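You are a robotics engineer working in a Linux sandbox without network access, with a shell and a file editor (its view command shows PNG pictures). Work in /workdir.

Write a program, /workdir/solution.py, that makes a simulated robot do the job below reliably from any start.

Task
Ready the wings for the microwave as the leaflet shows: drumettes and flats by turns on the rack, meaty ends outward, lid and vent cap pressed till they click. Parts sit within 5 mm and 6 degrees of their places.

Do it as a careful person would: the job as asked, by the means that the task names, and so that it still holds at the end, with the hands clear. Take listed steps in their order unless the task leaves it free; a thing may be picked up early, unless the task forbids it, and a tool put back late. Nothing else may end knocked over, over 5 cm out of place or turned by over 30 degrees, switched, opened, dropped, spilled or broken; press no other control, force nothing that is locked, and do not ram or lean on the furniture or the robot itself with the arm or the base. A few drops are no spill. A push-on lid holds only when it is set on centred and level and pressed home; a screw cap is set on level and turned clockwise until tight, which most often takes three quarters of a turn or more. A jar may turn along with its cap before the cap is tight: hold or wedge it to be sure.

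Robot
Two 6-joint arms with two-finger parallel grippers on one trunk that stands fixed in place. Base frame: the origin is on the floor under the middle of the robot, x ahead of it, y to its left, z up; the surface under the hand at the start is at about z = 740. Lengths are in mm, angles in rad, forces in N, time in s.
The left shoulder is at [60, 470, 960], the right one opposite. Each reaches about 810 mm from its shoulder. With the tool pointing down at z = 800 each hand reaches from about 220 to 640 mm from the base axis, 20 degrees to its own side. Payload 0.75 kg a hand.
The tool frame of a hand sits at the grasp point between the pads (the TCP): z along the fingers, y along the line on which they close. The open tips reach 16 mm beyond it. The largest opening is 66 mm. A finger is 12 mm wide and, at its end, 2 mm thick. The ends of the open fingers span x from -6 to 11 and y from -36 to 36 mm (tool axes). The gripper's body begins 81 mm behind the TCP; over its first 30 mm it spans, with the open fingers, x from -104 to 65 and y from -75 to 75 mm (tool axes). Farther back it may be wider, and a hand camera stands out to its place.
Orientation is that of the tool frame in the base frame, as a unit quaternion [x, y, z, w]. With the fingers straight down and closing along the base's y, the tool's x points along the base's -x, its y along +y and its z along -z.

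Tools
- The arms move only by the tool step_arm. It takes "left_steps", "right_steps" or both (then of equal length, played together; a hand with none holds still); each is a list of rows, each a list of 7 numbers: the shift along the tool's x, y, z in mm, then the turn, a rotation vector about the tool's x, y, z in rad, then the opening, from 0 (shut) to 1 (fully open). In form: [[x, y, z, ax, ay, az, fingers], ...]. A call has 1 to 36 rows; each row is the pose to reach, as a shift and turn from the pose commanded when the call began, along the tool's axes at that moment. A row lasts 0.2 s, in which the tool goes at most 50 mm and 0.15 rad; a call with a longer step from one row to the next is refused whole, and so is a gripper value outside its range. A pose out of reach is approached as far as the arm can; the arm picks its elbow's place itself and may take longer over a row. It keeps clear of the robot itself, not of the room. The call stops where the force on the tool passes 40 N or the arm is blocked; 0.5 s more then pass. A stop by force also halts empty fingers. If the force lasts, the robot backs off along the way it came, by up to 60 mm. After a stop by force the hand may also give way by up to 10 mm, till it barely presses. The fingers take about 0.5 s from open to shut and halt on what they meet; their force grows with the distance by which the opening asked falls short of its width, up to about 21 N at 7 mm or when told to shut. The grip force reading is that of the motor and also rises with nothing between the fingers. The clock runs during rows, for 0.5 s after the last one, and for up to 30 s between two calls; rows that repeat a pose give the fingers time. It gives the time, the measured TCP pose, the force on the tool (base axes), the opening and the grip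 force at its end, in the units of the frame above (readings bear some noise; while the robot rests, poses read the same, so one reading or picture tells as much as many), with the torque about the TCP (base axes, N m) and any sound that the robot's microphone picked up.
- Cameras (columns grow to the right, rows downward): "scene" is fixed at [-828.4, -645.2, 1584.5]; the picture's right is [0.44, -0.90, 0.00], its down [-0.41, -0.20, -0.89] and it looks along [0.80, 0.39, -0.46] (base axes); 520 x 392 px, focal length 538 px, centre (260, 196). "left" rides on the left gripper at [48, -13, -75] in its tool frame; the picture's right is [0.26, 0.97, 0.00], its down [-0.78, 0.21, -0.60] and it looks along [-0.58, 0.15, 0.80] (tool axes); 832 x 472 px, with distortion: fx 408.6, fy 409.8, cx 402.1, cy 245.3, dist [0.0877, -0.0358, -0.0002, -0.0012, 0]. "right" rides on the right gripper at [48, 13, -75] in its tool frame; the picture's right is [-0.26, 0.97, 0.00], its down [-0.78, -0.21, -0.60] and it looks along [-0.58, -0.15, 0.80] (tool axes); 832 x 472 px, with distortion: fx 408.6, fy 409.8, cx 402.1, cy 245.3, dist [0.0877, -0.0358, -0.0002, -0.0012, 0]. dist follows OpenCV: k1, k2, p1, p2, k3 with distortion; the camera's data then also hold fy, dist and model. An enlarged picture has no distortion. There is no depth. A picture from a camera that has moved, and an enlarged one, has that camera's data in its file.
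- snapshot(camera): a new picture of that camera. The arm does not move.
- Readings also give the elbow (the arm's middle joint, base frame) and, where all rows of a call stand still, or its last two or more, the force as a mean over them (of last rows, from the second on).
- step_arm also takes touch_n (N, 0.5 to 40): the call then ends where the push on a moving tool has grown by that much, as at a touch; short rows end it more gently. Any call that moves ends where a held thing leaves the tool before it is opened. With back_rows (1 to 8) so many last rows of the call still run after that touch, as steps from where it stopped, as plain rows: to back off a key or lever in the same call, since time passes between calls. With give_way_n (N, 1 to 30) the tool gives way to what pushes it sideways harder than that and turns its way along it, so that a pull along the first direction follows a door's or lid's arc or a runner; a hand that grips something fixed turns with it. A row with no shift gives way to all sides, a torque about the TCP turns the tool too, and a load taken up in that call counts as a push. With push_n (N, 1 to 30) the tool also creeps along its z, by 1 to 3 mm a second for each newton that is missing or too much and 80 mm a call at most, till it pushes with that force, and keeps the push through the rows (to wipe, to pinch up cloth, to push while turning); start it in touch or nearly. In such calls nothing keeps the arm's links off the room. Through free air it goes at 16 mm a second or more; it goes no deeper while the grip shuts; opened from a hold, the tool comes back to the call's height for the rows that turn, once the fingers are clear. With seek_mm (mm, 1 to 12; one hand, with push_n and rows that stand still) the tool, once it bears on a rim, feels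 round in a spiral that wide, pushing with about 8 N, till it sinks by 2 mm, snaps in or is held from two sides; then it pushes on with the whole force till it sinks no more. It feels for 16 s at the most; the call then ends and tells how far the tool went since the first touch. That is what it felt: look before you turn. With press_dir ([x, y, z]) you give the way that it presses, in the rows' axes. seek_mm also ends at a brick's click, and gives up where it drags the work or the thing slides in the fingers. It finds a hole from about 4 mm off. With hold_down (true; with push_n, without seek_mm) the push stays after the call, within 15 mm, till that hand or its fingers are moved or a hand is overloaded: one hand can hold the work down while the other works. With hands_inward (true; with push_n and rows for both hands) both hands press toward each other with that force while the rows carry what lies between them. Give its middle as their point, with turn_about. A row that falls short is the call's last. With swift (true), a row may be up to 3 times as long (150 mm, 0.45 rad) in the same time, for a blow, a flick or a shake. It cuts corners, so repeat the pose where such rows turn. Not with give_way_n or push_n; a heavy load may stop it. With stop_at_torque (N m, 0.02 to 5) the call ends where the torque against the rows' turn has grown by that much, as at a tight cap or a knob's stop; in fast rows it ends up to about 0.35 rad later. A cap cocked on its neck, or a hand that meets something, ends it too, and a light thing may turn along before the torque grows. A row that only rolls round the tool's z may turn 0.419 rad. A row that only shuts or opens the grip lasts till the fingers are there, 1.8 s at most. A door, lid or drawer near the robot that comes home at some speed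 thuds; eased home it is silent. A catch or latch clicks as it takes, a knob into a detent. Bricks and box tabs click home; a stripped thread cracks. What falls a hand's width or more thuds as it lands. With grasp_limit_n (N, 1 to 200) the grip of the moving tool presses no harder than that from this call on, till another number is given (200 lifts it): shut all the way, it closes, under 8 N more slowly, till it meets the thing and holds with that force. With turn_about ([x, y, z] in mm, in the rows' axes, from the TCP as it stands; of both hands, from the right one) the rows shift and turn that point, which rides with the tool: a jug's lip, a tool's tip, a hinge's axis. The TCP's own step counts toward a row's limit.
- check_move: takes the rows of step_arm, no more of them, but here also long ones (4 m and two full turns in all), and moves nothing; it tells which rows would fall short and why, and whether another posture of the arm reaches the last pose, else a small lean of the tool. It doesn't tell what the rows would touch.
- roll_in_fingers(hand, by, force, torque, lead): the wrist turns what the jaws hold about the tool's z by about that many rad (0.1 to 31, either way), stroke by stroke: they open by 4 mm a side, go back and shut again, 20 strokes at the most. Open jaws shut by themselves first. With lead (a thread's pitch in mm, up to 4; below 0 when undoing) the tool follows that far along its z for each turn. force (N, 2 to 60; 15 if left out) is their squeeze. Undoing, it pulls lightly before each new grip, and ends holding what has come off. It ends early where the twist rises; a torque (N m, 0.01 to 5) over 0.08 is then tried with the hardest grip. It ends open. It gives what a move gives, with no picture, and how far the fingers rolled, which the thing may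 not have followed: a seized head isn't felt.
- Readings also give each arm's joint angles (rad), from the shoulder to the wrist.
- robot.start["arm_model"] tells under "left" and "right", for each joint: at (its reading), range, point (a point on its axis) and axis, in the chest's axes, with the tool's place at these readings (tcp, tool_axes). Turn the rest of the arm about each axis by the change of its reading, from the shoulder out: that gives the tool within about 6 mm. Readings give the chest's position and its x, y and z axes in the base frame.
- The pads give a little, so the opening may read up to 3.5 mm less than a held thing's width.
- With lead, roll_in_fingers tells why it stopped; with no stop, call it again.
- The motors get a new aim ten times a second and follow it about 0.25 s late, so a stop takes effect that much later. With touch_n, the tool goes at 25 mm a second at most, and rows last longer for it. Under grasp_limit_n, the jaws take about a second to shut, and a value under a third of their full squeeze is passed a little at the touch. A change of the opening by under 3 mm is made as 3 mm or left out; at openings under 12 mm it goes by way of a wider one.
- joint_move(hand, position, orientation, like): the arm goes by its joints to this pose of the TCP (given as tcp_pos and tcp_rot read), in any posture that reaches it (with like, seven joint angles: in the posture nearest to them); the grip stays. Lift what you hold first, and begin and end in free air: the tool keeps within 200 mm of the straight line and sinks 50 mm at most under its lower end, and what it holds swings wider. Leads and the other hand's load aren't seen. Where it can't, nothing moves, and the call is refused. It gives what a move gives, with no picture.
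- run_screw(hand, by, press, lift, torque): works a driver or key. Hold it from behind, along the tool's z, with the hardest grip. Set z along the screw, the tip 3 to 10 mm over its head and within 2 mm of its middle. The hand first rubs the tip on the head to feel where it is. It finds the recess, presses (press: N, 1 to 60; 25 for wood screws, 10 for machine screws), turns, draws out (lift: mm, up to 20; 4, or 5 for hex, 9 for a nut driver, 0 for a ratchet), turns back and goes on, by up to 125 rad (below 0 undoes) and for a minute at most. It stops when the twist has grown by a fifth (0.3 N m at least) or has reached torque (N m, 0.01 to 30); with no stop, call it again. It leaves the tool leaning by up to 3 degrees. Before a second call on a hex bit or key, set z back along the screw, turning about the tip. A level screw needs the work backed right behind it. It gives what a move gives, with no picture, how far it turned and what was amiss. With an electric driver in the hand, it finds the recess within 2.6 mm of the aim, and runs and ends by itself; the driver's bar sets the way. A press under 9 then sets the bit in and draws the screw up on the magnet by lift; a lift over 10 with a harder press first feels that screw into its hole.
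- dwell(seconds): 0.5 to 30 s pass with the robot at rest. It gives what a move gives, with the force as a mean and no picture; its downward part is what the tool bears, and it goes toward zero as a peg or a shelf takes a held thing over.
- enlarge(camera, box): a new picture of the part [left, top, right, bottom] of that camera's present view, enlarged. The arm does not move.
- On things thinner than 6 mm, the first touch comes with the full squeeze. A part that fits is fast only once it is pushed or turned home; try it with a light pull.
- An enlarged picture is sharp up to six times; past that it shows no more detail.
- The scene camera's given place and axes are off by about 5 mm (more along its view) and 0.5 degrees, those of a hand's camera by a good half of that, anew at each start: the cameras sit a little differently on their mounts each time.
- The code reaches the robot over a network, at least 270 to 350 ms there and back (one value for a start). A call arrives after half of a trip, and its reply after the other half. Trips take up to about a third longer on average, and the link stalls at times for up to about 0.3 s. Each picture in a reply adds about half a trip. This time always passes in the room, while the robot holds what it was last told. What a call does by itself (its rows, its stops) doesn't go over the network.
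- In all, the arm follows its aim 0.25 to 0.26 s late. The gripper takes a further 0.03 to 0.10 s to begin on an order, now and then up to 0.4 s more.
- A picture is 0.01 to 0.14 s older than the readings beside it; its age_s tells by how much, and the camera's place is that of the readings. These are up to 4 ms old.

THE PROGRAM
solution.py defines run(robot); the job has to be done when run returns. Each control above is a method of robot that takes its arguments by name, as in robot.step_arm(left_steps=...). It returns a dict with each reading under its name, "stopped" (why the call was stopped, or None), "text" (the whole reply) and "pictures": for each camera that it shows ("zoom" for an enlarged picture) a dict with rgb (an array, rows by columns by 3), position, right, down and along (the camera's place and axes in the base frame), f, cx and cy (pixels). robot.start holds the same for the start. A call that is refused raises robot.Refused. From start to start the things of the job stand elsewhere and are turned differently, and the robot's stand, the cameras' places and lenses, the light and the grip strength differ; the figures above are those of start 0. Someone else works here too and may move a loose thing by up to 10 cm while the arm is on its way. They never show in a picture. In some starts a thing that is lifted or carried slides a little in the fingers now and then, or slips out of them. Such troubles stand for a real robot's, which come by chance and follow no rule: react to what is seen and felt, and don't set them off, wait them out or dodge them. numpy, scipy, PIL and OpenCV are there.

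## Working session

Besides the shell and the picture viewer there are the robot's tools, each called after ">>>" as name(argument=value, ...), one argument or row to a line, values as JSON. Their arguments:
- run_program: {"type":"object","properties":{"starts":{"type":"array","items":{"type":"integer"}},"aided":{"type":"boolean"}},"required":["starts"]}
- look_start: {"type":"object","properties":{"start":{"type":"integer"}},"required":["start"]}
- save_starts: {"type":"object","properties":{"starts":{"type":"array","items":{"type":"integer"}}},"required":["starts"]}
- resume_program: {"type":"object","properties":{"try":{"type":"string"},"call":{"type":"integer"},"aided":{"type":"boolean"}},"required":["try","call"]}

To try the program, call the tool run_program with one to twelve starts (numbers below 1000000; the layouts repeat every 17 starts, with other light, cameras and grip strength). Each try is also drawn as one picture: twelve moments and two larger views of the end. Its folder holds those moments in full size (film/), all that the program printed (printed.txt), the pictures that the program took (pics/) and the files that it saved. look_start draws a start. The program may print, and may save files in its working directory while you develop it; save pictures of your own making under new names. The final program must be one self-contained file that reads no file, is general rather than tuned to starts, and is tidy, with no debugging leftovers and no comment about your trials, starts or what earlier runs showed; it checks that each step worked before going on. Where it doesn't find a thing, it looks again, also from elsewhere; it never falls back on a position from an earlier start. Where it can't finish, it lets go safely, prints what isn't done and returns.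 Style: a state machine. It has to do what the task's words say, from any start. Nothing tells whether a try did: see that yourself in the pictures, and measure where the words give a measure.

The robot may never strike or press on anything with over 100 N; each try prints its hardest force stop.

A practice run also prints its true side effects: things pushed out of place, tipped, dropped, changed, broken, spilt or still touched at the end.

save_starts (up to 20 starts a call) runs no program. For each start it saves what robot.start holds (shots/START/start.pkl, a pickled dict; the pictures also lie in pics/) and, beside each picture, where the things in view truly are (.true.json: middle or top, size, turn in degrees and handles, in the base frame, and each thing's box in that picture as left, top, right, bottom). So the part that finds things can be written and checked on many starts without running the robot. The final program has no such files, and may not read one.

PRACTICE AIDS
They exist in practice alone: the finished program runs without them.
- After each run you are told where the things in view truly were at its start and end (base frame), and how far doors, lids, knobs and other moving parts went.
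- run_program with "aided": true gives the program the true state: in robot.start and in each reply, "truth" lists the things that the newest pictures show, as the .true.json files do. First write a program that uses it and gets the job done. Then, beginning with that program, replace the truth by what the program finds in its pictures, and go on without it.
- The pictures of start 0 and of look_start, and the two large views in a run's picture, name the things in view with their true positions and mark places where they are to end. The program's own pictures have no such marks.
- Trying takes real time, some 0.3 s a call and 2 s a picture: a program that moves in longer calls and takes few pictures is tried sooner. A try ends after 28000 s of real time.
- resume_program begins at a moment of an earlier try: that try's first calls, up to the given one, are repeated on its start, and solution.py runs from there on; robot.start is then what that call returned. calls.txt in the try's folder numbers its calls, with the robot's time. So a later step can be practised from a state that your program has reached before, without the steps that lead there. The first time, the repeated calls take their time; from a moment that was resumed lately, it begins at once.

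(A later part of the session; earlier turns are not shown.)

View /tmp/a.png

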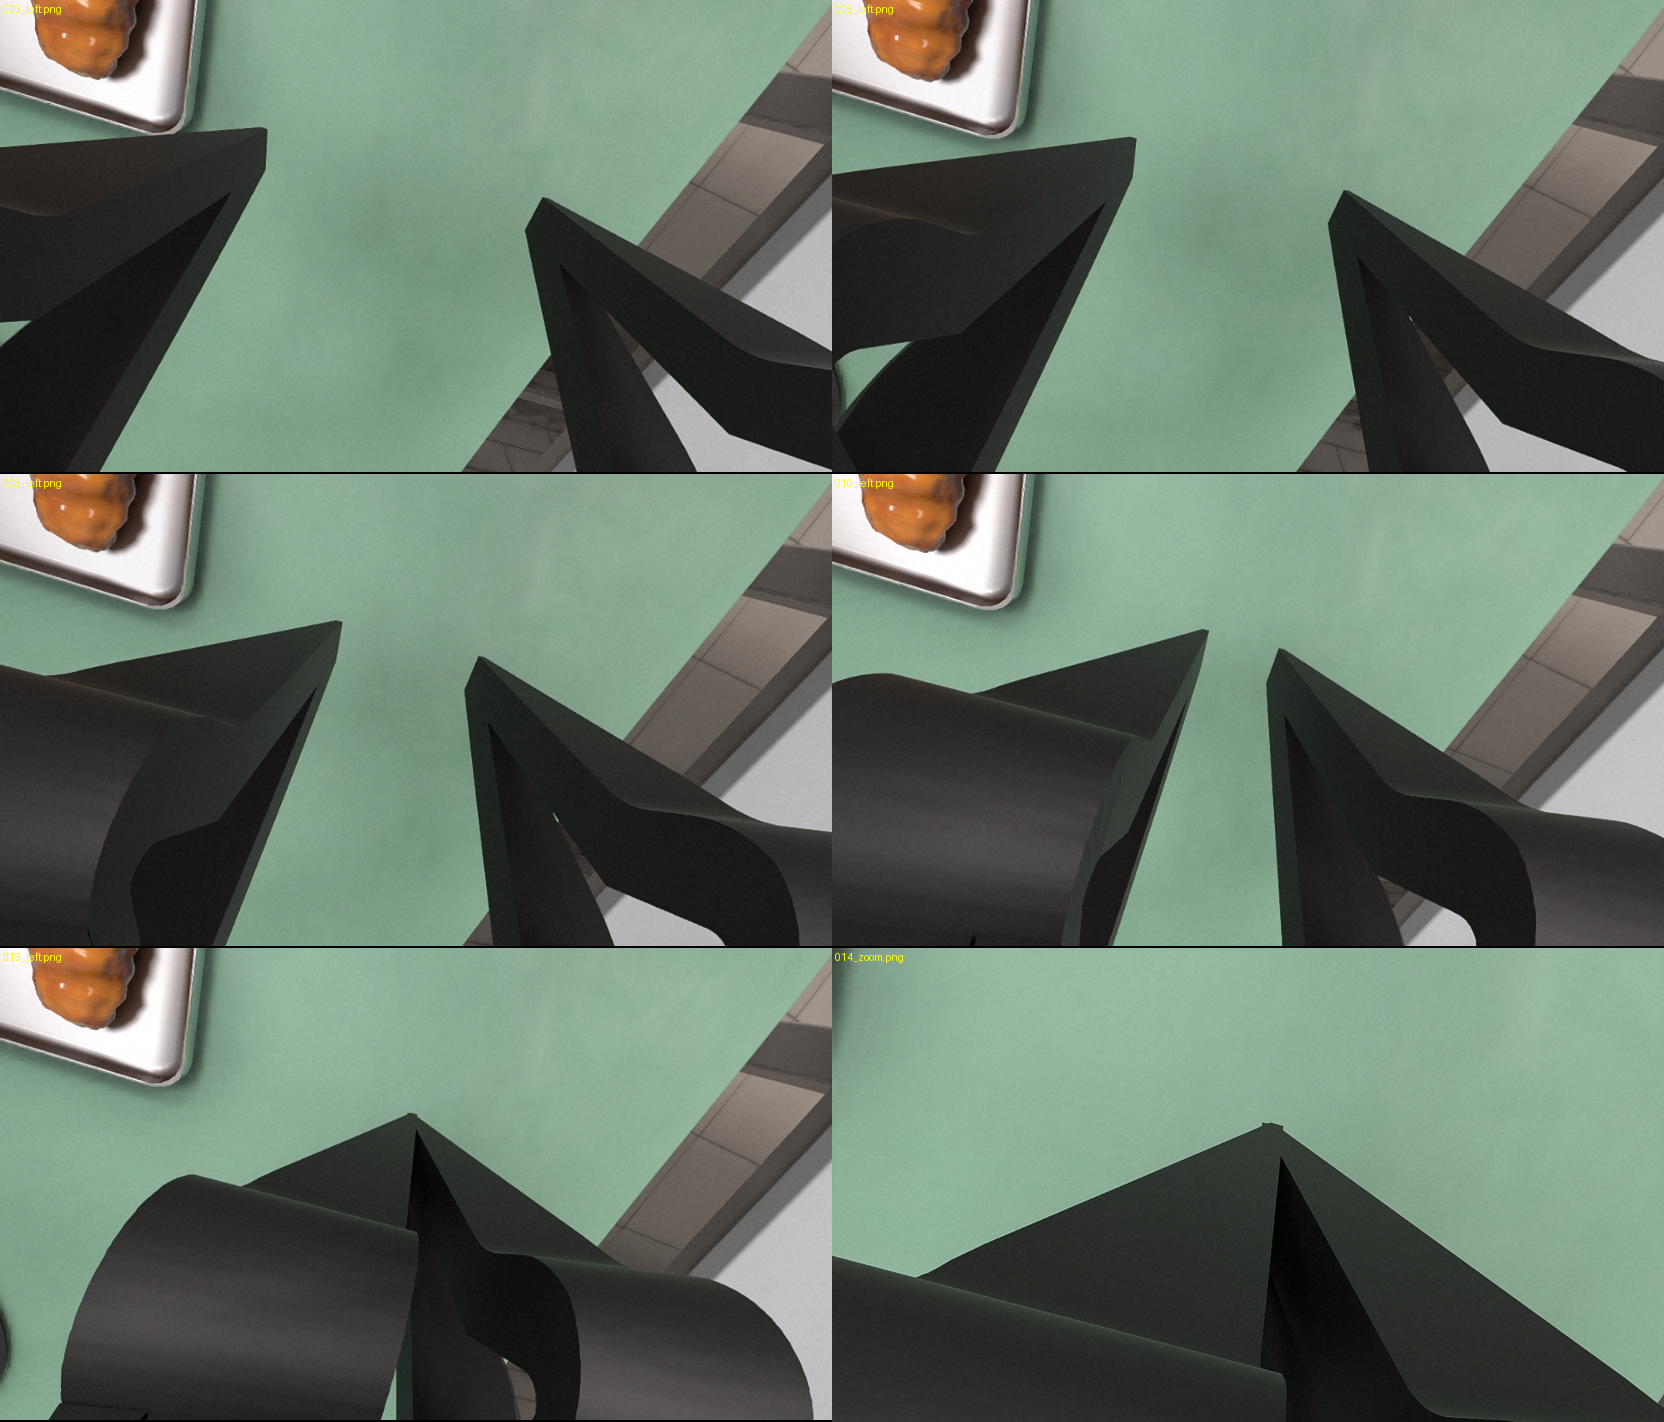

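```bash
cd /workdir; ls; ls dev runs; cat dev/base.py; cat dev/vis0.py; cat dev/kin0.py
```

```text
dev
pics
runs
shots
solution.py
start0
dev:
base.py
err16.pkl
err16b.pkl
err33.pkl
err33b.pkl
err50.pkl
err50b.pkl
kin0.py
mont.py
o1.py
o2.py
o3.py
o4.py
o5.py
o6.py
o7.py
o8.py
plot.py
t1.py
t2.py
t3.py
t4.py
t5.py
t6.py
vis0.py

runs:
002_start0
003_start7
004_start0
005_start16
006_start0
007_start0
007_start17
008_start16
008_start33
008_start50
009_start3
009_start8
010_start16
010_start9
import numpy as np, pickle, time, cv2
from scipy.spatial.transform import Rotation as Rot
np.set_printoptions(precision=2, suppress=True, linewidth=160)
DOWN=np.diag([-1.,1,-1])
SH={'left':np.array([60.,470,960]),'right':np.array([60.,-470,960])}
def rz(a): return Rot.from_rotvec([0,0,a]).as_matrix()
def rv(v): return Rot.from_rotvec(v).as_matrix()
def tool(yaw,tilt=0.,roll=0.):
    # yaw: heading of tool -x; tilt>0: fingers swing toward the heading
    return rz(yaw)@rv([0,-tilt,0])@rv([roll,0,0])@DOWN
CAM={'left':(np.array([48.,-13,-75]),np.array([-0.58,0.15,0.80])),'right':(np.array([48.,13,-75]),np.array([-0.58,-0.15,0.80]))}
def reach(h,p,R): return np.linalg.norm(np.array(p)-199.8*R[:,2]-SH[h])
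class Rig:
    def __init__(s,robot):
        s.r=robot; s.last=robot.start; s.log=[('start',None,s.strip(robot.start))]
        s.cmd={h:s.pose(h) for h in SH}; s.grip={h:min(1,s.last[h+'_gripper_width']/66) for h in SH}
    def strip(s,r):
        d={k:v for k,v in r.items() if k!='pictures'}
        d['pictures']={c:dict(p) for c,p in r.get('pictures',{}).items()}
        return d
    def call(s,name,**k):
        r=getattr(s.r,name)(**k)
        s.log.append((name,dict(k,cmd=dict(s.cmd)),s.strip(r)))
        if 'left_tcp_pos' in r: s.last=r
        return r
    def save(s): pickle.dump(s.log,open('log.pkl','wb'))
    def pose(s,h):
        return np.array(s.last[h+'_tcp_pos']),Rot.from_quat(s.last[h+'_tcp_rot']).as_matrix()
    def move(s,h,p,R=None,grip=None,v=40,w=0.12,hold=0,**k):
        p0,R0=s.cmd[h]; R=R0 if R is None else R; p=np.array(p,float)
        g=s.grip[h] if grip is None else grip
        if reach(h,p,R)>600: print('UNREACHABLE',h,p,reach(h,p,R)); return None
        d=R0.T@(p-p0); a=Rot.from_matrix(R0.T@R).as_rotvec()
        n=int(max(1,np.ceil(np.linalg.norm(d)/v),np.ceil(np.linalg.norm(a)/w)))
        if n+hold>36:
            s.move(h,(p+p0)/2,R0@rv(a/2),g,v,w,**k); return s.move(h,p,R,g,v,w,hold,**k)
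        rows=[[*(d*t),*(a*t),g] for t in list(np.arange(1,n+1)/n)+[1]*hold]
        rows=[[float(x) for x in r] for r in rows]
        s.cmd[h]=(p,R); s.grip[h]=g
        r=s.call('step_arm',**{h+'_steps':rows},**k)
        pm,Rm=s.pose(h)
        if r['stopped'] or 'out of reach' in r['text']: s.cmd[h]=(pm,Rm)
        print(h,'cmd',p,'err',pm-p,np.degrees(Rot.from_matrix(Rm@R.T).as_rotvec()),'F',r[h+'_contact_force'],'w',r[h+'_gripper_width'],r[h+'_gripper_force'],'stop',r['stopped'], [x for x in r['text'].split('\n') if not x.startswith(('left_','right_','clock','chest','left joints','right joints','stops so'))])
        return r
    def snap(s,c): return s.call('snapshot',camera=c)
    def zoom(s,c,box): return s.call('enlarge',camera=c,box=[int(b) for b in box])
    def aim(s,h,target,dist,yaw,tilt,off=0):
        R=tool(yaw,tilt); c,al=CAM[h]
        d=al+off*np.array([0.78,0,0.6]); d/=np.linalg.norm(d)
        return s.move(h,np.array(target)-R@(c+d*dist),R)
def things(r,name):
    return [t for t in r['truth'] if name in t['name']]

def zoomon(g,h,P,half):
    r=g.snap(h); p=r['pictures'][h]
    c=np.array([p['right'],p['down'],p['along']])@(np.array(P)-p['position'])
    u=p['cx']+p['f']*c[0]/c[2]; v=p['cy']+p['f']*c[1]/c[2]; hh=half*p['f']/c[2]
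    return g.zoom(h,[max(0,u-hh*1.76),max(0,v-hh),min(832,u+hh*1.76),min(472,v+hh)])
import numpy as np, pickle, json, cv2
from scipy.spatial.transform import Rotation as Rot
np.set_printoptions(precision=2, suppress=True, linewidth=170)
class View:
    def __init__(s,p):
        s.rgb=p['rgb']; s.pos=np.array(p['position'],float)
        M=np.array([p['right'],p['down'],p['along']],float).T
        u,_,vt=np.linalg.svd(M); s.R=u@vt
        s.fx=p['f']; s.fy=p.get('fy',p['f']); s.cx=p['cx']; s.cy=p['cy']
        s.dist=np.array(p.get('dist',[0]*5),float)
        s.h,s.w=s.rgb.shape[:2]
    def proj(s,P,R=None,pos=None):
        R=s.R if R is None else R; pos=s.pos if pos is None else pos
        c=(np.asarray(P,float)-pos)@R
        z=np.maximum(c[...,2],1e-3); x=c[...,0]/z; y=c[...,1]/z
        r2=np.minimum(x*x+y*y,2.2); k1,k2,p1,p2,k3=s.dist
        k=1+r2*(k1+r2*(k2+r2*k3))
        return np.stack([s.fx*(x*k+2*p1*x*y+p2*(r2+2*x*x))+s.cx-.5, s.fy*(y*k+p1*(r2+2*y*y)+2*p2*x*y)+s.cy-.5],-1)
    def ray(s,uv):
        uv=np.asarray(uv,float).reshape(-1,1,2)+.5
        n=cv2.undistortPoints(uv,np.array([[s.fx,0,s.cx],[0,s.fy,s.cy],[0,0,1]]),s.dist).reshape(-1,2)
        return np.c_[n,np.ones(len(n))]@s.R.T
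    def onz(s,uv,z):
        d=s.ray(uv); return s.pos+d*((z-s.pos[2])/d[:,2])[:,None]
def circ(c,r,z,n=120):
    a=np.linspace(0,2*np.pi,n,endpoint=False)
    return np.c_[c[0]+r*np.cos(a),c[1]+r*np.sin(a),np.full(n,z)]
def draw(im,uv,col=(255,0,255),s=1):
    for u in uv:
        if 0<=u[0]<im.shape[1]/s and 0<=u[1]<im.shape[0]/s: cv2.circle(im,(int(round((u[0]+.5)*s-.5)),int(round((u[1]+.5)*s-.5))),1,col,-1)
from scipy.ndimage import map_coordinates, gaussian_filter
from scipy.optimize import least_squares
from PIL import Image
def posed(v,x,piv=None):
    piv=v.pos if piv is None else piv
    Q=Rot.from_rotvec(x[:3]).as_matrix()
    return Q@v.R, piv+Q@(v.pos-piv)+x[3:6]
def search(img,uv,n,rng,kind,step=.5,wid=None):
    """kind: +1 brighter along n, -1 darker along n, 0 either, 2 ridge"""
    t=np.arange(-rng,rng+1e-6,step)
    tg=np.c_[-n[:,1],n[:,0]]
    pr=0
    for o in (-1.5,0,1.5):
        q=uv[:,None]+o*tg[:,None]+t[None,:,None]*n[:,None]
        pr=pr+map_coordinates(img,[q[...,1],q[...,0]],order=1,mode='nearest')/3
    g=np.gradient(pr,step,axis=1)
    sc=g*kind[:,None]; sc[kind==0]=np.abs(g[kind==0])
    j=np.argmax(sc[:,1:-1],1)+1; i=np.arange(len(j))
    a,b,c=sc[i,j-1],sc[i,j],sc[i,j+1]
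    d=np.clip(.5*(a-c)/np.minimum(a-2*b+c,-1e-9),-1,1)
    return t[j]+d*step,b
def normals(v,P,T,R,pos,out):
    uv=v.proj(P,R,pos); t=v.proj(P+T*.2,R,pos)-uv; t/=np.linalg.norm(t,axis=1)[:,None]+1e-12
    n=np.c_[t[:,1],-t[:,0]]
    o=v.proj(P+out*.2,R,pos)-uv
    n*=np.sign((o*n).sum(1))[:,None]
    return uv,n
def ring(c,r,z,n=120):
    a=np.linspace(0,2*np.pi,n,endpoint=False); o=np.c_[np.cos(a),np.sin(a),0*a]
    return np.array([c[0],c[1],z])+r*o,np.c_[-o[:,1],o[:,0],0*a],o
def rectify(v,R,pos,c,z,half,S,yaw=0):
    t=(np.arange(int(2*half*S))+.5)/S-half
    X,Y=np.meshgrid(t,-t); ca,sa=np.cos(yaw),np.sin(yaw)
    P=np.stack([c[0]+ca*X-sa*Y,c[1]+sa*X+ca*Y,np.full_like(X,z)],-1)
    uv=v.proj(P,R,pos).astype(np.float32)
    return cv2.remap(v.rgb,uv[...,0],uv[...,1],cv2.INTER_CUBIC)
def views(run):
    L=pickle.load(open(run+'/log.pkl','rb')); out=[]; last=None
    for n,k,r in L:
        if 'left_tcp_pos' in r: last=r
        for c,p in r['pictures'].items():
            v=View(p); v.kind=c; v.cam=k['camera'] if c=='zoom' else c; v.read=last; v.truth=r.get('truth'); out.append(v)
    return out
import numpy as np, pickle
from scipy.spatial.transform import Rotation as Rot
from scipy.optimize import least_squares
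np.set_printoptions(precision=2, suppress=True, linewidth=170)
AM=pickle.load(open('../shots/16/start.pkl','rb'))['arm_model']
IDX=[0,1,3,4,5,6]
def fk(h,q):
    m=AM[h]; R=np.eye(3); t=np.zeros(3); ax=[];pt=[]
    for j in IDX:
        a=np.array(m['axis'][j]);a/=np.linalg.norm(a); p=np.array(m['point'][j])+[0,0,960]
        ax.append(R@a); pt.append(R@p+t)
        Q=Rot.from_rotvec(a*(q[j]-m['at'][j])).as_matrix()
        t=R@(p-Q@p)+t; R=R@Q
    return R@(np.array(m['tcp'])+[0,0,960])+t, R@np.array(m['tool_axes']).T, np.array(ax), np.array(pt)
def ik(h,p,R,q):
    q=np.array(q,float)
    for _ in range(30):
        p1,R1,ax,pt=fk(h,q)
        e=np.r_[Rot.from_matrix(R@R1.T).as_rotvec(),p-p1]
        J=np.r_[ax.T,np.cross(ax,p1-pt).T]
        d=np.linalg.solve(J,e); q[IDX]+=d*min(1,.3/np.abs(d).max())
        if np.abs(d).max()<1e-7: break
    return q
```

View /workdir/start0/pics/000_scene.png

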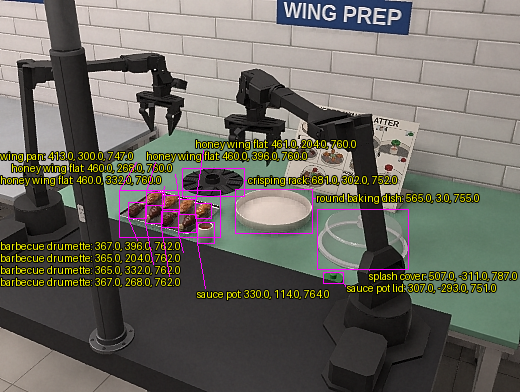

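```bash
cd /workdir; ls runs/007_start0 runs/007_start0/pics runs/010_start16/pics runs/005_start16/pics; cat dev/o4.py; cat dev/o6.py; cat dev/mont.py; cat dev/t6.py
```

```text
runs/005_start16/pics:
000_left.json
000_left.png
000_right.json
000_right.png
000_scene.json
000_scene.png
003_left.json
003_left.png
004_zoom.json
004_zoom.png
005_left.json
005_left.png
006_zoom.json
006_zoom.png
009_left.json
009_left.png
010_zoom.json
010_zoom.png
011_left.json
011_left.png
012_zoom.json
012_zoom.png
015_left.json
015_left.png
016_zoom.json
016_zoom.png
017_left.json
017_left.png
018_zoom.json
018_zoom.png
021_left.json
021_left.png
022_zoom.json
022_zoom.png
023_left.json
023_left.png
024_zoom.json
024_zoom.png
028_left.json
028_left.png
029_zoom.json
029_zoom.png
031_left.json
031_left.png
032_zoom.json
032_zoom.png
035_left.json
035_left.png
036_zoom.json
036_zoom.png
038_left.json
038_left.png
039_zoom.json
039_zoom.png
042_left.json
042_left.png
043_zoom.json
043_zoom.png
045_left.json
045_left.png
047_zoom.json
047_zoom.png
051_right.json
051_right.png
052_zoom.json
052_zoom.png
055_right.json
055_right.png
056_zoom.json
056_zoom.png
060_right.json
060_right.png
061_zoom.json
061_zoom.png
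065_right.json
065_right.png
066_zoom.json
066_zoom.png
070_right.json
070_right.png
071_zoom.json
071_zoom.png
074_right.json
074_right.png
075_zoom.json
075_zoom.png
079_right.json
079_right.png
080_zoom.json
080_zoom.png
081_right.json
081_right.png
083_zoom.json
083_zoom.png
084_right.json
084_right.png
085_zoom.json
085_zoom.png
089_right.json
089_right.png
090_zoom.json
090_zoom.png
091_right.json
091_right.png
092_zoom.json
092_zoom.png
094_right.json
094_right.png
095_zoom.json
095_zoom.png
096_right.json
096_right.png
098_zoom.json
098_zoom.png

runs/007_start0:
calls.txt
film
film.png
log.pkl
pics
printed.txt
solution.py

runs/007_start0/pics:
000_left.json
000_left.png
000_right.json
000_right.png
000_scene.json
000_scene.png
003_right.json
003_right.png
004_zoom.json
004_zoom.png
005_zoom.json
005_zoom.png
007_right.json
007_right.png
008_zoom.json
008_zoom.png

runs/010_start16/pics:
000_left.json
000_left.png
000_right.json
000_right.png
000_scene.json
000_scene.png
003_left.json
003_left.png
006_left.json
006_left.png
008_left.json
008_left.png
010_left.json
010_left.png
013_left.json
013_left.png
014_zoom.json
014_zoom.png
019_right.json
019_right.png
020_zoom.json
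020_zoom.png
023_right.json
023_right.png
024_zoom.json
024_zoom.png
026_right.json
026_right.png
027_zoom.json
027_zoom.png
030_right.json
030_right.png
031_zoom.json
031_zoom.png
033_right.json
033_right.png
034_zoom.json
034_zoom.png
037_right.json
037_right.png
038_zoom.json
038_zoom.png
040_right.json
040_right.png
041_zoom.json
041_zoom.png
044_right.json
044_right.png
045_zoom.json
045_zoom.png
048_right.json
048_right.png
049_zoom.json
049_zoom.png
051_right.json
051_right.png
052_zoom.json
052_zoom.png
055_right.json
055_right.png
056_zoom.json
056_zoom.png
058_right.json
058_right.png
059_zoom.json
059_zoom.png
062_right.json
062_right.png
063_zoom.json
063_zoom.png
065_right.json
065_right.png
067_zoom.json
067_zoom.png
069_right.json
069_right.png
070_zoom.json
070_zoom.png
073_right.json
073_right.png
074_zoom.json
074_zoom.png
076_right.json
076_right.png
077_zoom.json
077_zoom.png
080_right.json
080_right.png
081_zoom.json
081_zoom.png
083_right.json
083_right.png
084_zoom.json
084_zoom.png
087_right.json
087_right.png
088_zoom.json
088_zoom.png
090_right.json
090_right.png
091_zoom.json
091_zoom.png
094_right.json
094_right.png
095_zoom.json
095_zoom.png
098_right.json
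098_right.png
099_zoom.json
099_zoom.png
101_right.json
101_right.png
102_zoom.json
102_zoom.png
105_right.json
105_right.png
106_zoom.json
106_zoom.png
from vis0 import *
import sys
def slats(c,yaw,z):
    P=[];T=[];O=[];K=[]
    for k in range(8):
        a=yaw+k*np.pi/4; e=np.array([np.cos(a),np.sin(a),0]); t=np.array([-e[1],e[0],0])
        for r in 52+9*np.arange(7):
            for s in (-9,0,9):
                for sg in (-1,1):
                    P.append([c[0],c[1],z]+e*(r+sg*1.5)+t*s);T.append(t);O.append(-sg*e)
    return map(np.array,(P,T,O))
def fitrack(v,c,yaw,x,mask):
    f=v.rgb.astype(float); gr=gaussian_filter(f[...,1]-f[...,0],1); gy=gaussian_filter(np.log(f.mean(2)+5),.6)*100
    P,T,O=ring(c,112,743,200)
    def vis(uv): 
        ok=(uv[:,0]>3)&(uv[:,0]<v.w-4)&(uv[:,1]>3)&(uv[:,1]<v.h-4); i=np.clip(uv.astype(int),0,[v.w-1,v.h-1]); return ok&~mask[i[:,1],i[:,0]]
    x0=x.copy()
    for rng in (25,12,6,3):
        R,pos=posed(v,x); uv,n=normals(v,P,T,R,pos,O)
        d,s=search(gr,uv,n,rng,np.ones(len(P))); tg=uv+d[:,None]*n; ok=(s>2)&vis(tg)
        fn=lambda x:np.r_[((v.proj(P[ok],*posed(v,x))-tg[ok])*n[ok]).sum(1),(x[:3]-x0[:3])/.03,(x[3:]-x0[3:])/8]
        x=least_squares(fn,x,loss='cauchy',f_scale=max(.5,rng/8),x_scale=[.01]*3+[3]*3).x
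    P2,T2,O2=slats(c,yaw,743.2)
    for rng in (2,1.5,1.5):
        R,pos=posed(v,x); uv,n=normals(v,P,T,R,pos,O)
        d,s=search(gr,uv,n,2,np.ones(len(P))); tg=uv+d[:,None]*n; ok=(s>2)&vis(tg)&(((P-[c[0],c[1],743])*(pos-P)).sum(1)<0)
        uv2,n2=normals(v,P2,T2,R,pos,O2)
        d2,s2=search(gy,uv2,n2,rng,np.ones(len(P2)),.25); tg2=uv2+d2[:,None]*n2; ok2=(s2>3)&vis(tg2)
        A=np.r_[P[ok],P2[ok2]];B=np.r_[tg[ok],tg2[ok2]];N=np.r_[n[ok],n2[ok2]]
        fn=lambda x:np.r_[((v.proj(A,*posed(v,x))-B)*N).sum(1),(x[:3]-x0[:3])/.1,(x[3:]-x0[3:])/30]
        x=least_squares(fn,x,loss='cauchy',f_scale=.4,x_scale=[.01]*3+[3]*3).x
    return x,np.median(np.abs(fn(x))),ok.sum(),ok2.sum()
for st in (16,33,50):
    V=[v for v in views(f'../runs/008_start{st}') if v.cam=='left'][1:]
    mx=np.percentile([v.rgb[...,1] for v in V],90,axis=0)
    mask=cv2.dilate((mx<100).astype(np.uint8),np.ones((9,9)))>0
    x=np.zeros(6); out=[]
    for i,v in enumerate(V):
        t=[t for t in v.truth if 'rack' in t['name']][0]
        best=None
        for trial in range(6):
            xi=x+(np.r_[np.random.randn(3)*.04,0,0,0] if trial else 0)
            r=fitrack(v,np.array(t['centre'][:2]),np.radians(t['yaw']),xi,mask)
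            if best is None or r[3]/(r[1]+.3)>best[3]/(best[1]+.3): best=r
            if i and best[1]<.3 and best[3]>120: break
        if best[1]<.35: x=best[0]
        R,pos=posed(v,best[0])
        tcp=np.array(v.read['left_tcp_pos']); Q=R@v.R.T
        print(st,i,t['centre'][:2],np.degrees(best[0][:3]),'tcp err',pos+Q@(tcp-v.pos)-tcp,np.round(best[1:],2))
        out.append(dict(q=v.read['left_joint angles'],tcp=tcp,quat=v.read['left_tcp_rot'],Rr=v.R,pr=v.pos,Rt=R,pt=pos,fit=best[1:],F=v.read['left_contact_force']))
    pickle.dump(out,open(f'err{st}.pkl','wb'))
from kin0 import *
def sk(v): return np.array([[0,-v[2],v[1]],[v[2],0,-v[0]],[-v[1],v[0],0]])
for st in (16,33,50):
    D=pickle.load(open(f'err{st}b.pkl','rb'))
    for mode in ('off','off+mount','off+mount+sag','off+mount+sag+base'):
        def res(x,full=False):
            out=[]
            for d in D:
                q=np.array(d['q']); dq=np.zeros(7); dq[IDX]=x[:6]
                if 'sag' in mode:
                    pt=d['pt_']; cg=[(pt[2]+pt[1])/2,(pt[2]+pt[4])/2,(pt[4]+d['p'])/2]; m=[.8,.8,.8]
                    for k,j in enumerate([1,2,3,4]):
                        tau=sum(np.cross(c-pt[j],[0,0,-9.8*mm])@d['ax'][j] for i,(c,mm) in enumerate(zip(cg,m)) if i>=[0,0,1,2,2][j])/1000
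                        dq[IDX[j]]+=x[12+k]*tau
                p1,R1,_,_=fk('left',q+dq)
                Q=R1@d['R'].T; Rc=Q@d['Rr']; pc=p1+Q@(d['pr']-d['p'])
                if 'mount' in mode:
                    pc=pc+R1@x[9:12]; Rc=Rot.from_rotvec(R1@x[6:9]).as_matrix()@Rc
                if 'base' in mode: pc=pc+x[16:19]
                w=Rot.from_matrix(d['Rt']@Rc.T).as_rotvec()
                # position error of the looked-at point
                L=d['pr']+d['Rr'][:,2]*250
                e=d['pt']+Rot.from_rotvec(w).apply(L-pc)-L
                out.append(np.r_[np.degrees(w),e])
            out=np.array(out)
            if full: return out
            return np.r_[(out/[.1,.1,.1,.5,.5,.5]).ravel(),x[:6]/.2,x[6:9]/.01,x[9:12]/5,x[12:16]/.02,x[16:]/5]
        s=least_squares(res,np.zeros(19),loss='soft_l1',x_scale=[.01]*9+[1]*3+[.001]*4+[1]*3)
        print(st,mode,'rms',np.sqrt((res(s.x,True)**2).mean(0)),'\n    ',np.degrees(s.x[:6]),np.degrees(s.x[6:9]),s.x[9:12],np.degrees(s.x[12:16]),s.x[16:])
import sys,glob
from PIL import Image, ImageDraw
def mont(files,cols,out,scale=1.0):
    ims=[Image.open(f).convert('RGB') for f in files]
    w=int(max(i.width for i in ims)*scale); h=int(max(i.height for i in ims)*scale)
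    W=Image.new('RGB',(w*cols,h*((len(ims)+cols-1)//cols)))
    for k,(i,f) in enumerate(zip(ims,files)):
        i=i.resize((int(i.width*scale),int(i.height*scale)),Image.LANCZOS)
        ImageDraw.Draw(i).text((3,3),f.split('/')[-1],fill=(255,255,0))
        W.paste(i,((k%cols)*w,(k//cols)*h))
    W.save(out)
if __name__=='__main__':
    mont(sys.argv[3:],int(sys.argv[1]),'/tmp/a.png',float(sys.argv[2]))
def run(robot):
    g=Rig(robot)
    D=np.radians
    T={t['name']:np.array(t['centre']) for t in robot.start['truth']}
    import io,contextlib
    try:
      with contextlib.redirect_stdout(io.StringIO()):
        g.move('left',[400,560,880],tool(D(10),D(-10)))
        for o in (1,.75,.5,.25,0):
            g.move('left',g.cmd['left'][0],grip=o,hold=3); g.snap('left')
        g.zoom('left',[200,80,600,307])
        g.move('left',[330,330,1000],tool(0,0),grip=1)
        # fingers of the left hand seen by the right camera and the scene camera
        rng=np.random.default_rng(2)
        g.move('right',[330,-200,1000],tool(0,0))
        for nm,dists,half,n in [('round baking dish',(330,420),150,7),('splash cover',(330,420),160,6),('sauce pot',(200,280),45,4),('sauce pot lid',(190,260),40,4),('vent cap',(190,260),40,4)]:
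            P=T[nm]; k=0
            for it in range(3000):
                yaw=rng.uniform(-80,110); tilt=[-25,25,0,15,-10,30,5][k]+rng.uniform(-1,1)*it*.01; dist=rng.uniform(*dists)
                R=tool(D(yaw),D(tilt)); c,al=CAM['right']
                d=al+.15*np.array([0.78,.2,0.6]); d/=np.linalg.norm(d)
                p=P-R@(c+d*dist)
                if reach('right',p,R)<590 and p[2]>885 and 240<p[0]<600 and p[1]<60:
                    g.move('right',p,R,hold=1); zoomon(g,'right',P,half); k+=1
                    if k==n: break
    finally:
        g.save()
```

```bash
cd /workdir; for i in $(seq 0 16); do python3 - <<E
import json,glob
T={}
for f in glob.glob('shots/$i/pics/*.true.json'):
    d=json.load(open(f))
    L=d if isinstance(d,list) else d.get('things',d)
    for t in L:
        k=t['name']
        if 'wing' in k and 'pan' not in k or 'drum' in k: continue
        T[k]=t
print($i,' | '.join('%s %d,%d'%(k.split()[-1],T[k]['centre'][0],T[k]['centre'][1]) for k in sorted(T)))
E
done; python3 -c "
import json;d=json.load(open('/workdir/shots/0/pics/000_scene.true.json'));print(json.dumps(d)[:2500])"
```

```text
0 rack 681,302 | dish 565,3 | pot 330,114 | lid 307,-293 | cover 507,-311 | cap 322,-386 | pan 413,300
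1 rack 647,197 | dish 499,-101 | pot 397,-297 | lid 317,-384 | cover 551,-533 | cap 309,-544 | pan 369,211
2 rack 627,172 | dish 399,-95 | pot 394,-284 | lid 418,-414 | cover 615,-439 | cap 363,-536 | pan 350,195
3 rack 614,288 | dish 411,-75 | pot 316,-270 | lid 418,-282 | cover 512,-486 | pan 348,290
4 rack 660,337 | dish 468,-33 | pot 314,-216 | lid 321,-349 | cover 531,-391 | cap 340,-454 | pan 396,259
5 rack 708,340 | dish 547,30 | pot 383,-174 | lid 380,-359 | cover 615,-302 | cap 364,-446 | pan 471,339
6 rack 688,242 | dish 583,-77 | pot 332,-544 | lid 372,-129 | cover 582,-423 | cap 361,-443 | pan 417,258
7 rack 676,185 | dish 406,-82 | pot 283,-341 | lid 369,-341 | cover 568,-363 | cap 380,-440 | pan 349,237
8 rack 734,224 | dish 592,-115 | pot 384,-173 | lid 433,-375 | cover 655,-467 | cap 410,-553 | pan 484,254
9 rack 667,307 | dish 440,10 | pot 303,-173 | lid 374,-291 | cover 555,-360 | cap 350,-439 | pan 363,340
10 rack 700,278 | dish 587,-41 | pot 314,-103 | lid 320,-242 | cover 531,-348 | cap 300,-374 | pan 343,324
11 rack 658,195 | dish 552,-84 | pot 314,-34 | lid 336,-203 | cover 603,-364 | cap 372,-424 | pan 415,241
12 rack 675,158 | dish 554,-233 | pot 360,-260 | lid 354,-448 | cover 551,-572 | cap 339,-542 | pan 395,162
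13 rack 658,240 | dish 513,-52 | pot 422,-246 | lid 340,-240 | cover 624,-339 | cap 379,-476 | pan 423,271
14 rack 694,221 | dish 525,-129 | pot 319,-87 | lid 347,-419 | cover 593,-450 | cap 405,-591 | pan 418,210
15 rack 670,280 | dish 466,-8 | pot 399,-234 | lid 420,-342 | cover 595,-344 | cap 355,-459 | pan 402,325
16 rack 558,290 | dish 540,-3 | pot 465,-217 | lid 344,-90 | cover 550,-419 | cap 304,-299 | pan 320,325
{"time_s": 0.0, "things": [{"name": "round baking dish", "centre": [565.0, 3.0, 755.0], "size": [246.0, 246.0, 30.0], "yaw": -2.0, "tilt": 0, "foot_top_z": [740.0, 770.0], "box": [235, 189, 312, 233]}, {"name": "crisping rack", "centre": [681.0, 302.0, 752.0], "size": [224.0, 224.0, 24.0], "yaw": -73.0, "tilt": 0, "foot_top_z": [740.0, 764.0], "box": [182, 168, 244, 196]}, {"name": "barbecue drumette", "centre": [367.0, 396.0, 762.0], "size": [75.0, 36.0, 35.0], "yaw": 4.0, "tilt": 0, "foot_top_z": [744.0, 779.0], "box": [128, 202, 146, 218]}, {"name": "honey wing flat", "centre": [460.0, 332.0, 760.0], "size": [75.0, 34.0, 32.0], "yaw": -3.0, "tilt": 0, "foot_top_z": [744.0, 776.0], "box": [162, 195, 179, 209]}, {"name": "barbecue drumette", "centre": [365.0, 204.0, 762.0], "size": [75.0, 36.0, 35.0], "yaw": 178.0, "tilt": 0, "foot_top_z": [744.0, 779.0], "box": [178, 214, 196, 232]}, {"name": "honey wing flat", "centre": [460.0, 268.0, 760.0], "size": [75.0, 34.0, 32.0], "yaw": 2.0, "tilt": 0, "foot_top_z": [744.0, 776.0], "box": [179, 199, 195, 214]}, {"name": "barbecue drumette", "centre": [365.0, 332.0, 762.0], "size": [75.0, 36.0, 35.0], "yaw": -177.0, "tilt": 0, "foot_top_z": [744.0, 779.0], "box": [145, 205, 162, 223]}, {"name": "honey wing flat", "centre": [460.0, 396.0, 760.0], "size": [75.0, 34.0, 32.0], "yaw": -5.0, "tilt": 0, "foot_top_z": [744.0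, 776.0], "box": [146, 192, 164, 205]}, {"name": "barbecue drumette", "centre": [367.0, 268.0, 762.0], "size": [75.0, 36.0, 35.0], "yaw": 5.0, "tilt": 0, "foot_top_z": [744.0, 779.0], "box": [161, 211, 178, 227]}, {"name": "honey wing flat", "centre": [461.0, 204.0, 760.0], "size": [75.0, 34.0, 32.0], "yaw": 176.0, "tilt": 0, "foot_top_z": [744.0, 776.0], "box": [195, 203, 211, 218]}, {"name": "sauce pot", "centre": [330.0, 114.0, 764.0], "size": [46.0, 46.0, 48.0], "yaw": -52.0, "tilt": 0, "foot_top_z": [740.0, 788.0], "box": [197, 222, 214, 243]}, {"name": "splash cover", "centre": [507.0, -311.0, 787.0], "size": [257.0, 257.0, 94.0], "yaw": -84.0, "tilt": 0, "foot_top_z": [740.0, 834.0], "box": [317, 209, 408, 269]}, {"name": "sauce pot lid", "centre": [307.0, -293.0, 751.0], "size": [53.0, 53.0, 23.0], "yaw": 78.0, "tilt": 0, "foot_top_z": [740.0, 763.0], "box": [323, 272, 343, 283]}, {"name": "vent cap", "centre": [322.0, -386.0, 748.0], "size": [46.0, 46.0, 17.0], "yaw": -169.0, "tilt": 0, "foot_top_z": [740.0, 757.0]}, {"name": "wing pan", "centre": [413.0, 300.0, 747.0], "size": [270.0, 200.0, 
```

View /workdir/runs/007_start0/pics/004_zoom.png

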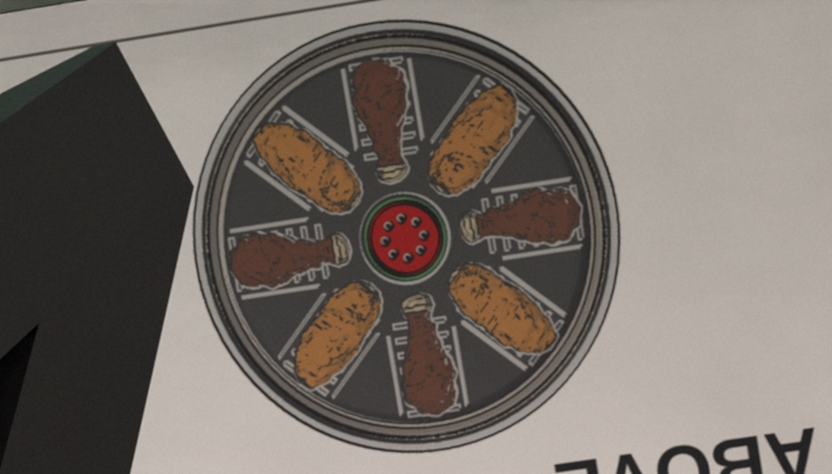

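```bash
cd /workdir; python3 dev/mont.py 4 0.48 runs/005_start16/pics/*zoom.png; python3 -c "
from PIL import Image; print(Image.open('/tmp/a.png').size)"
```

```text
(1596, 1589)
```

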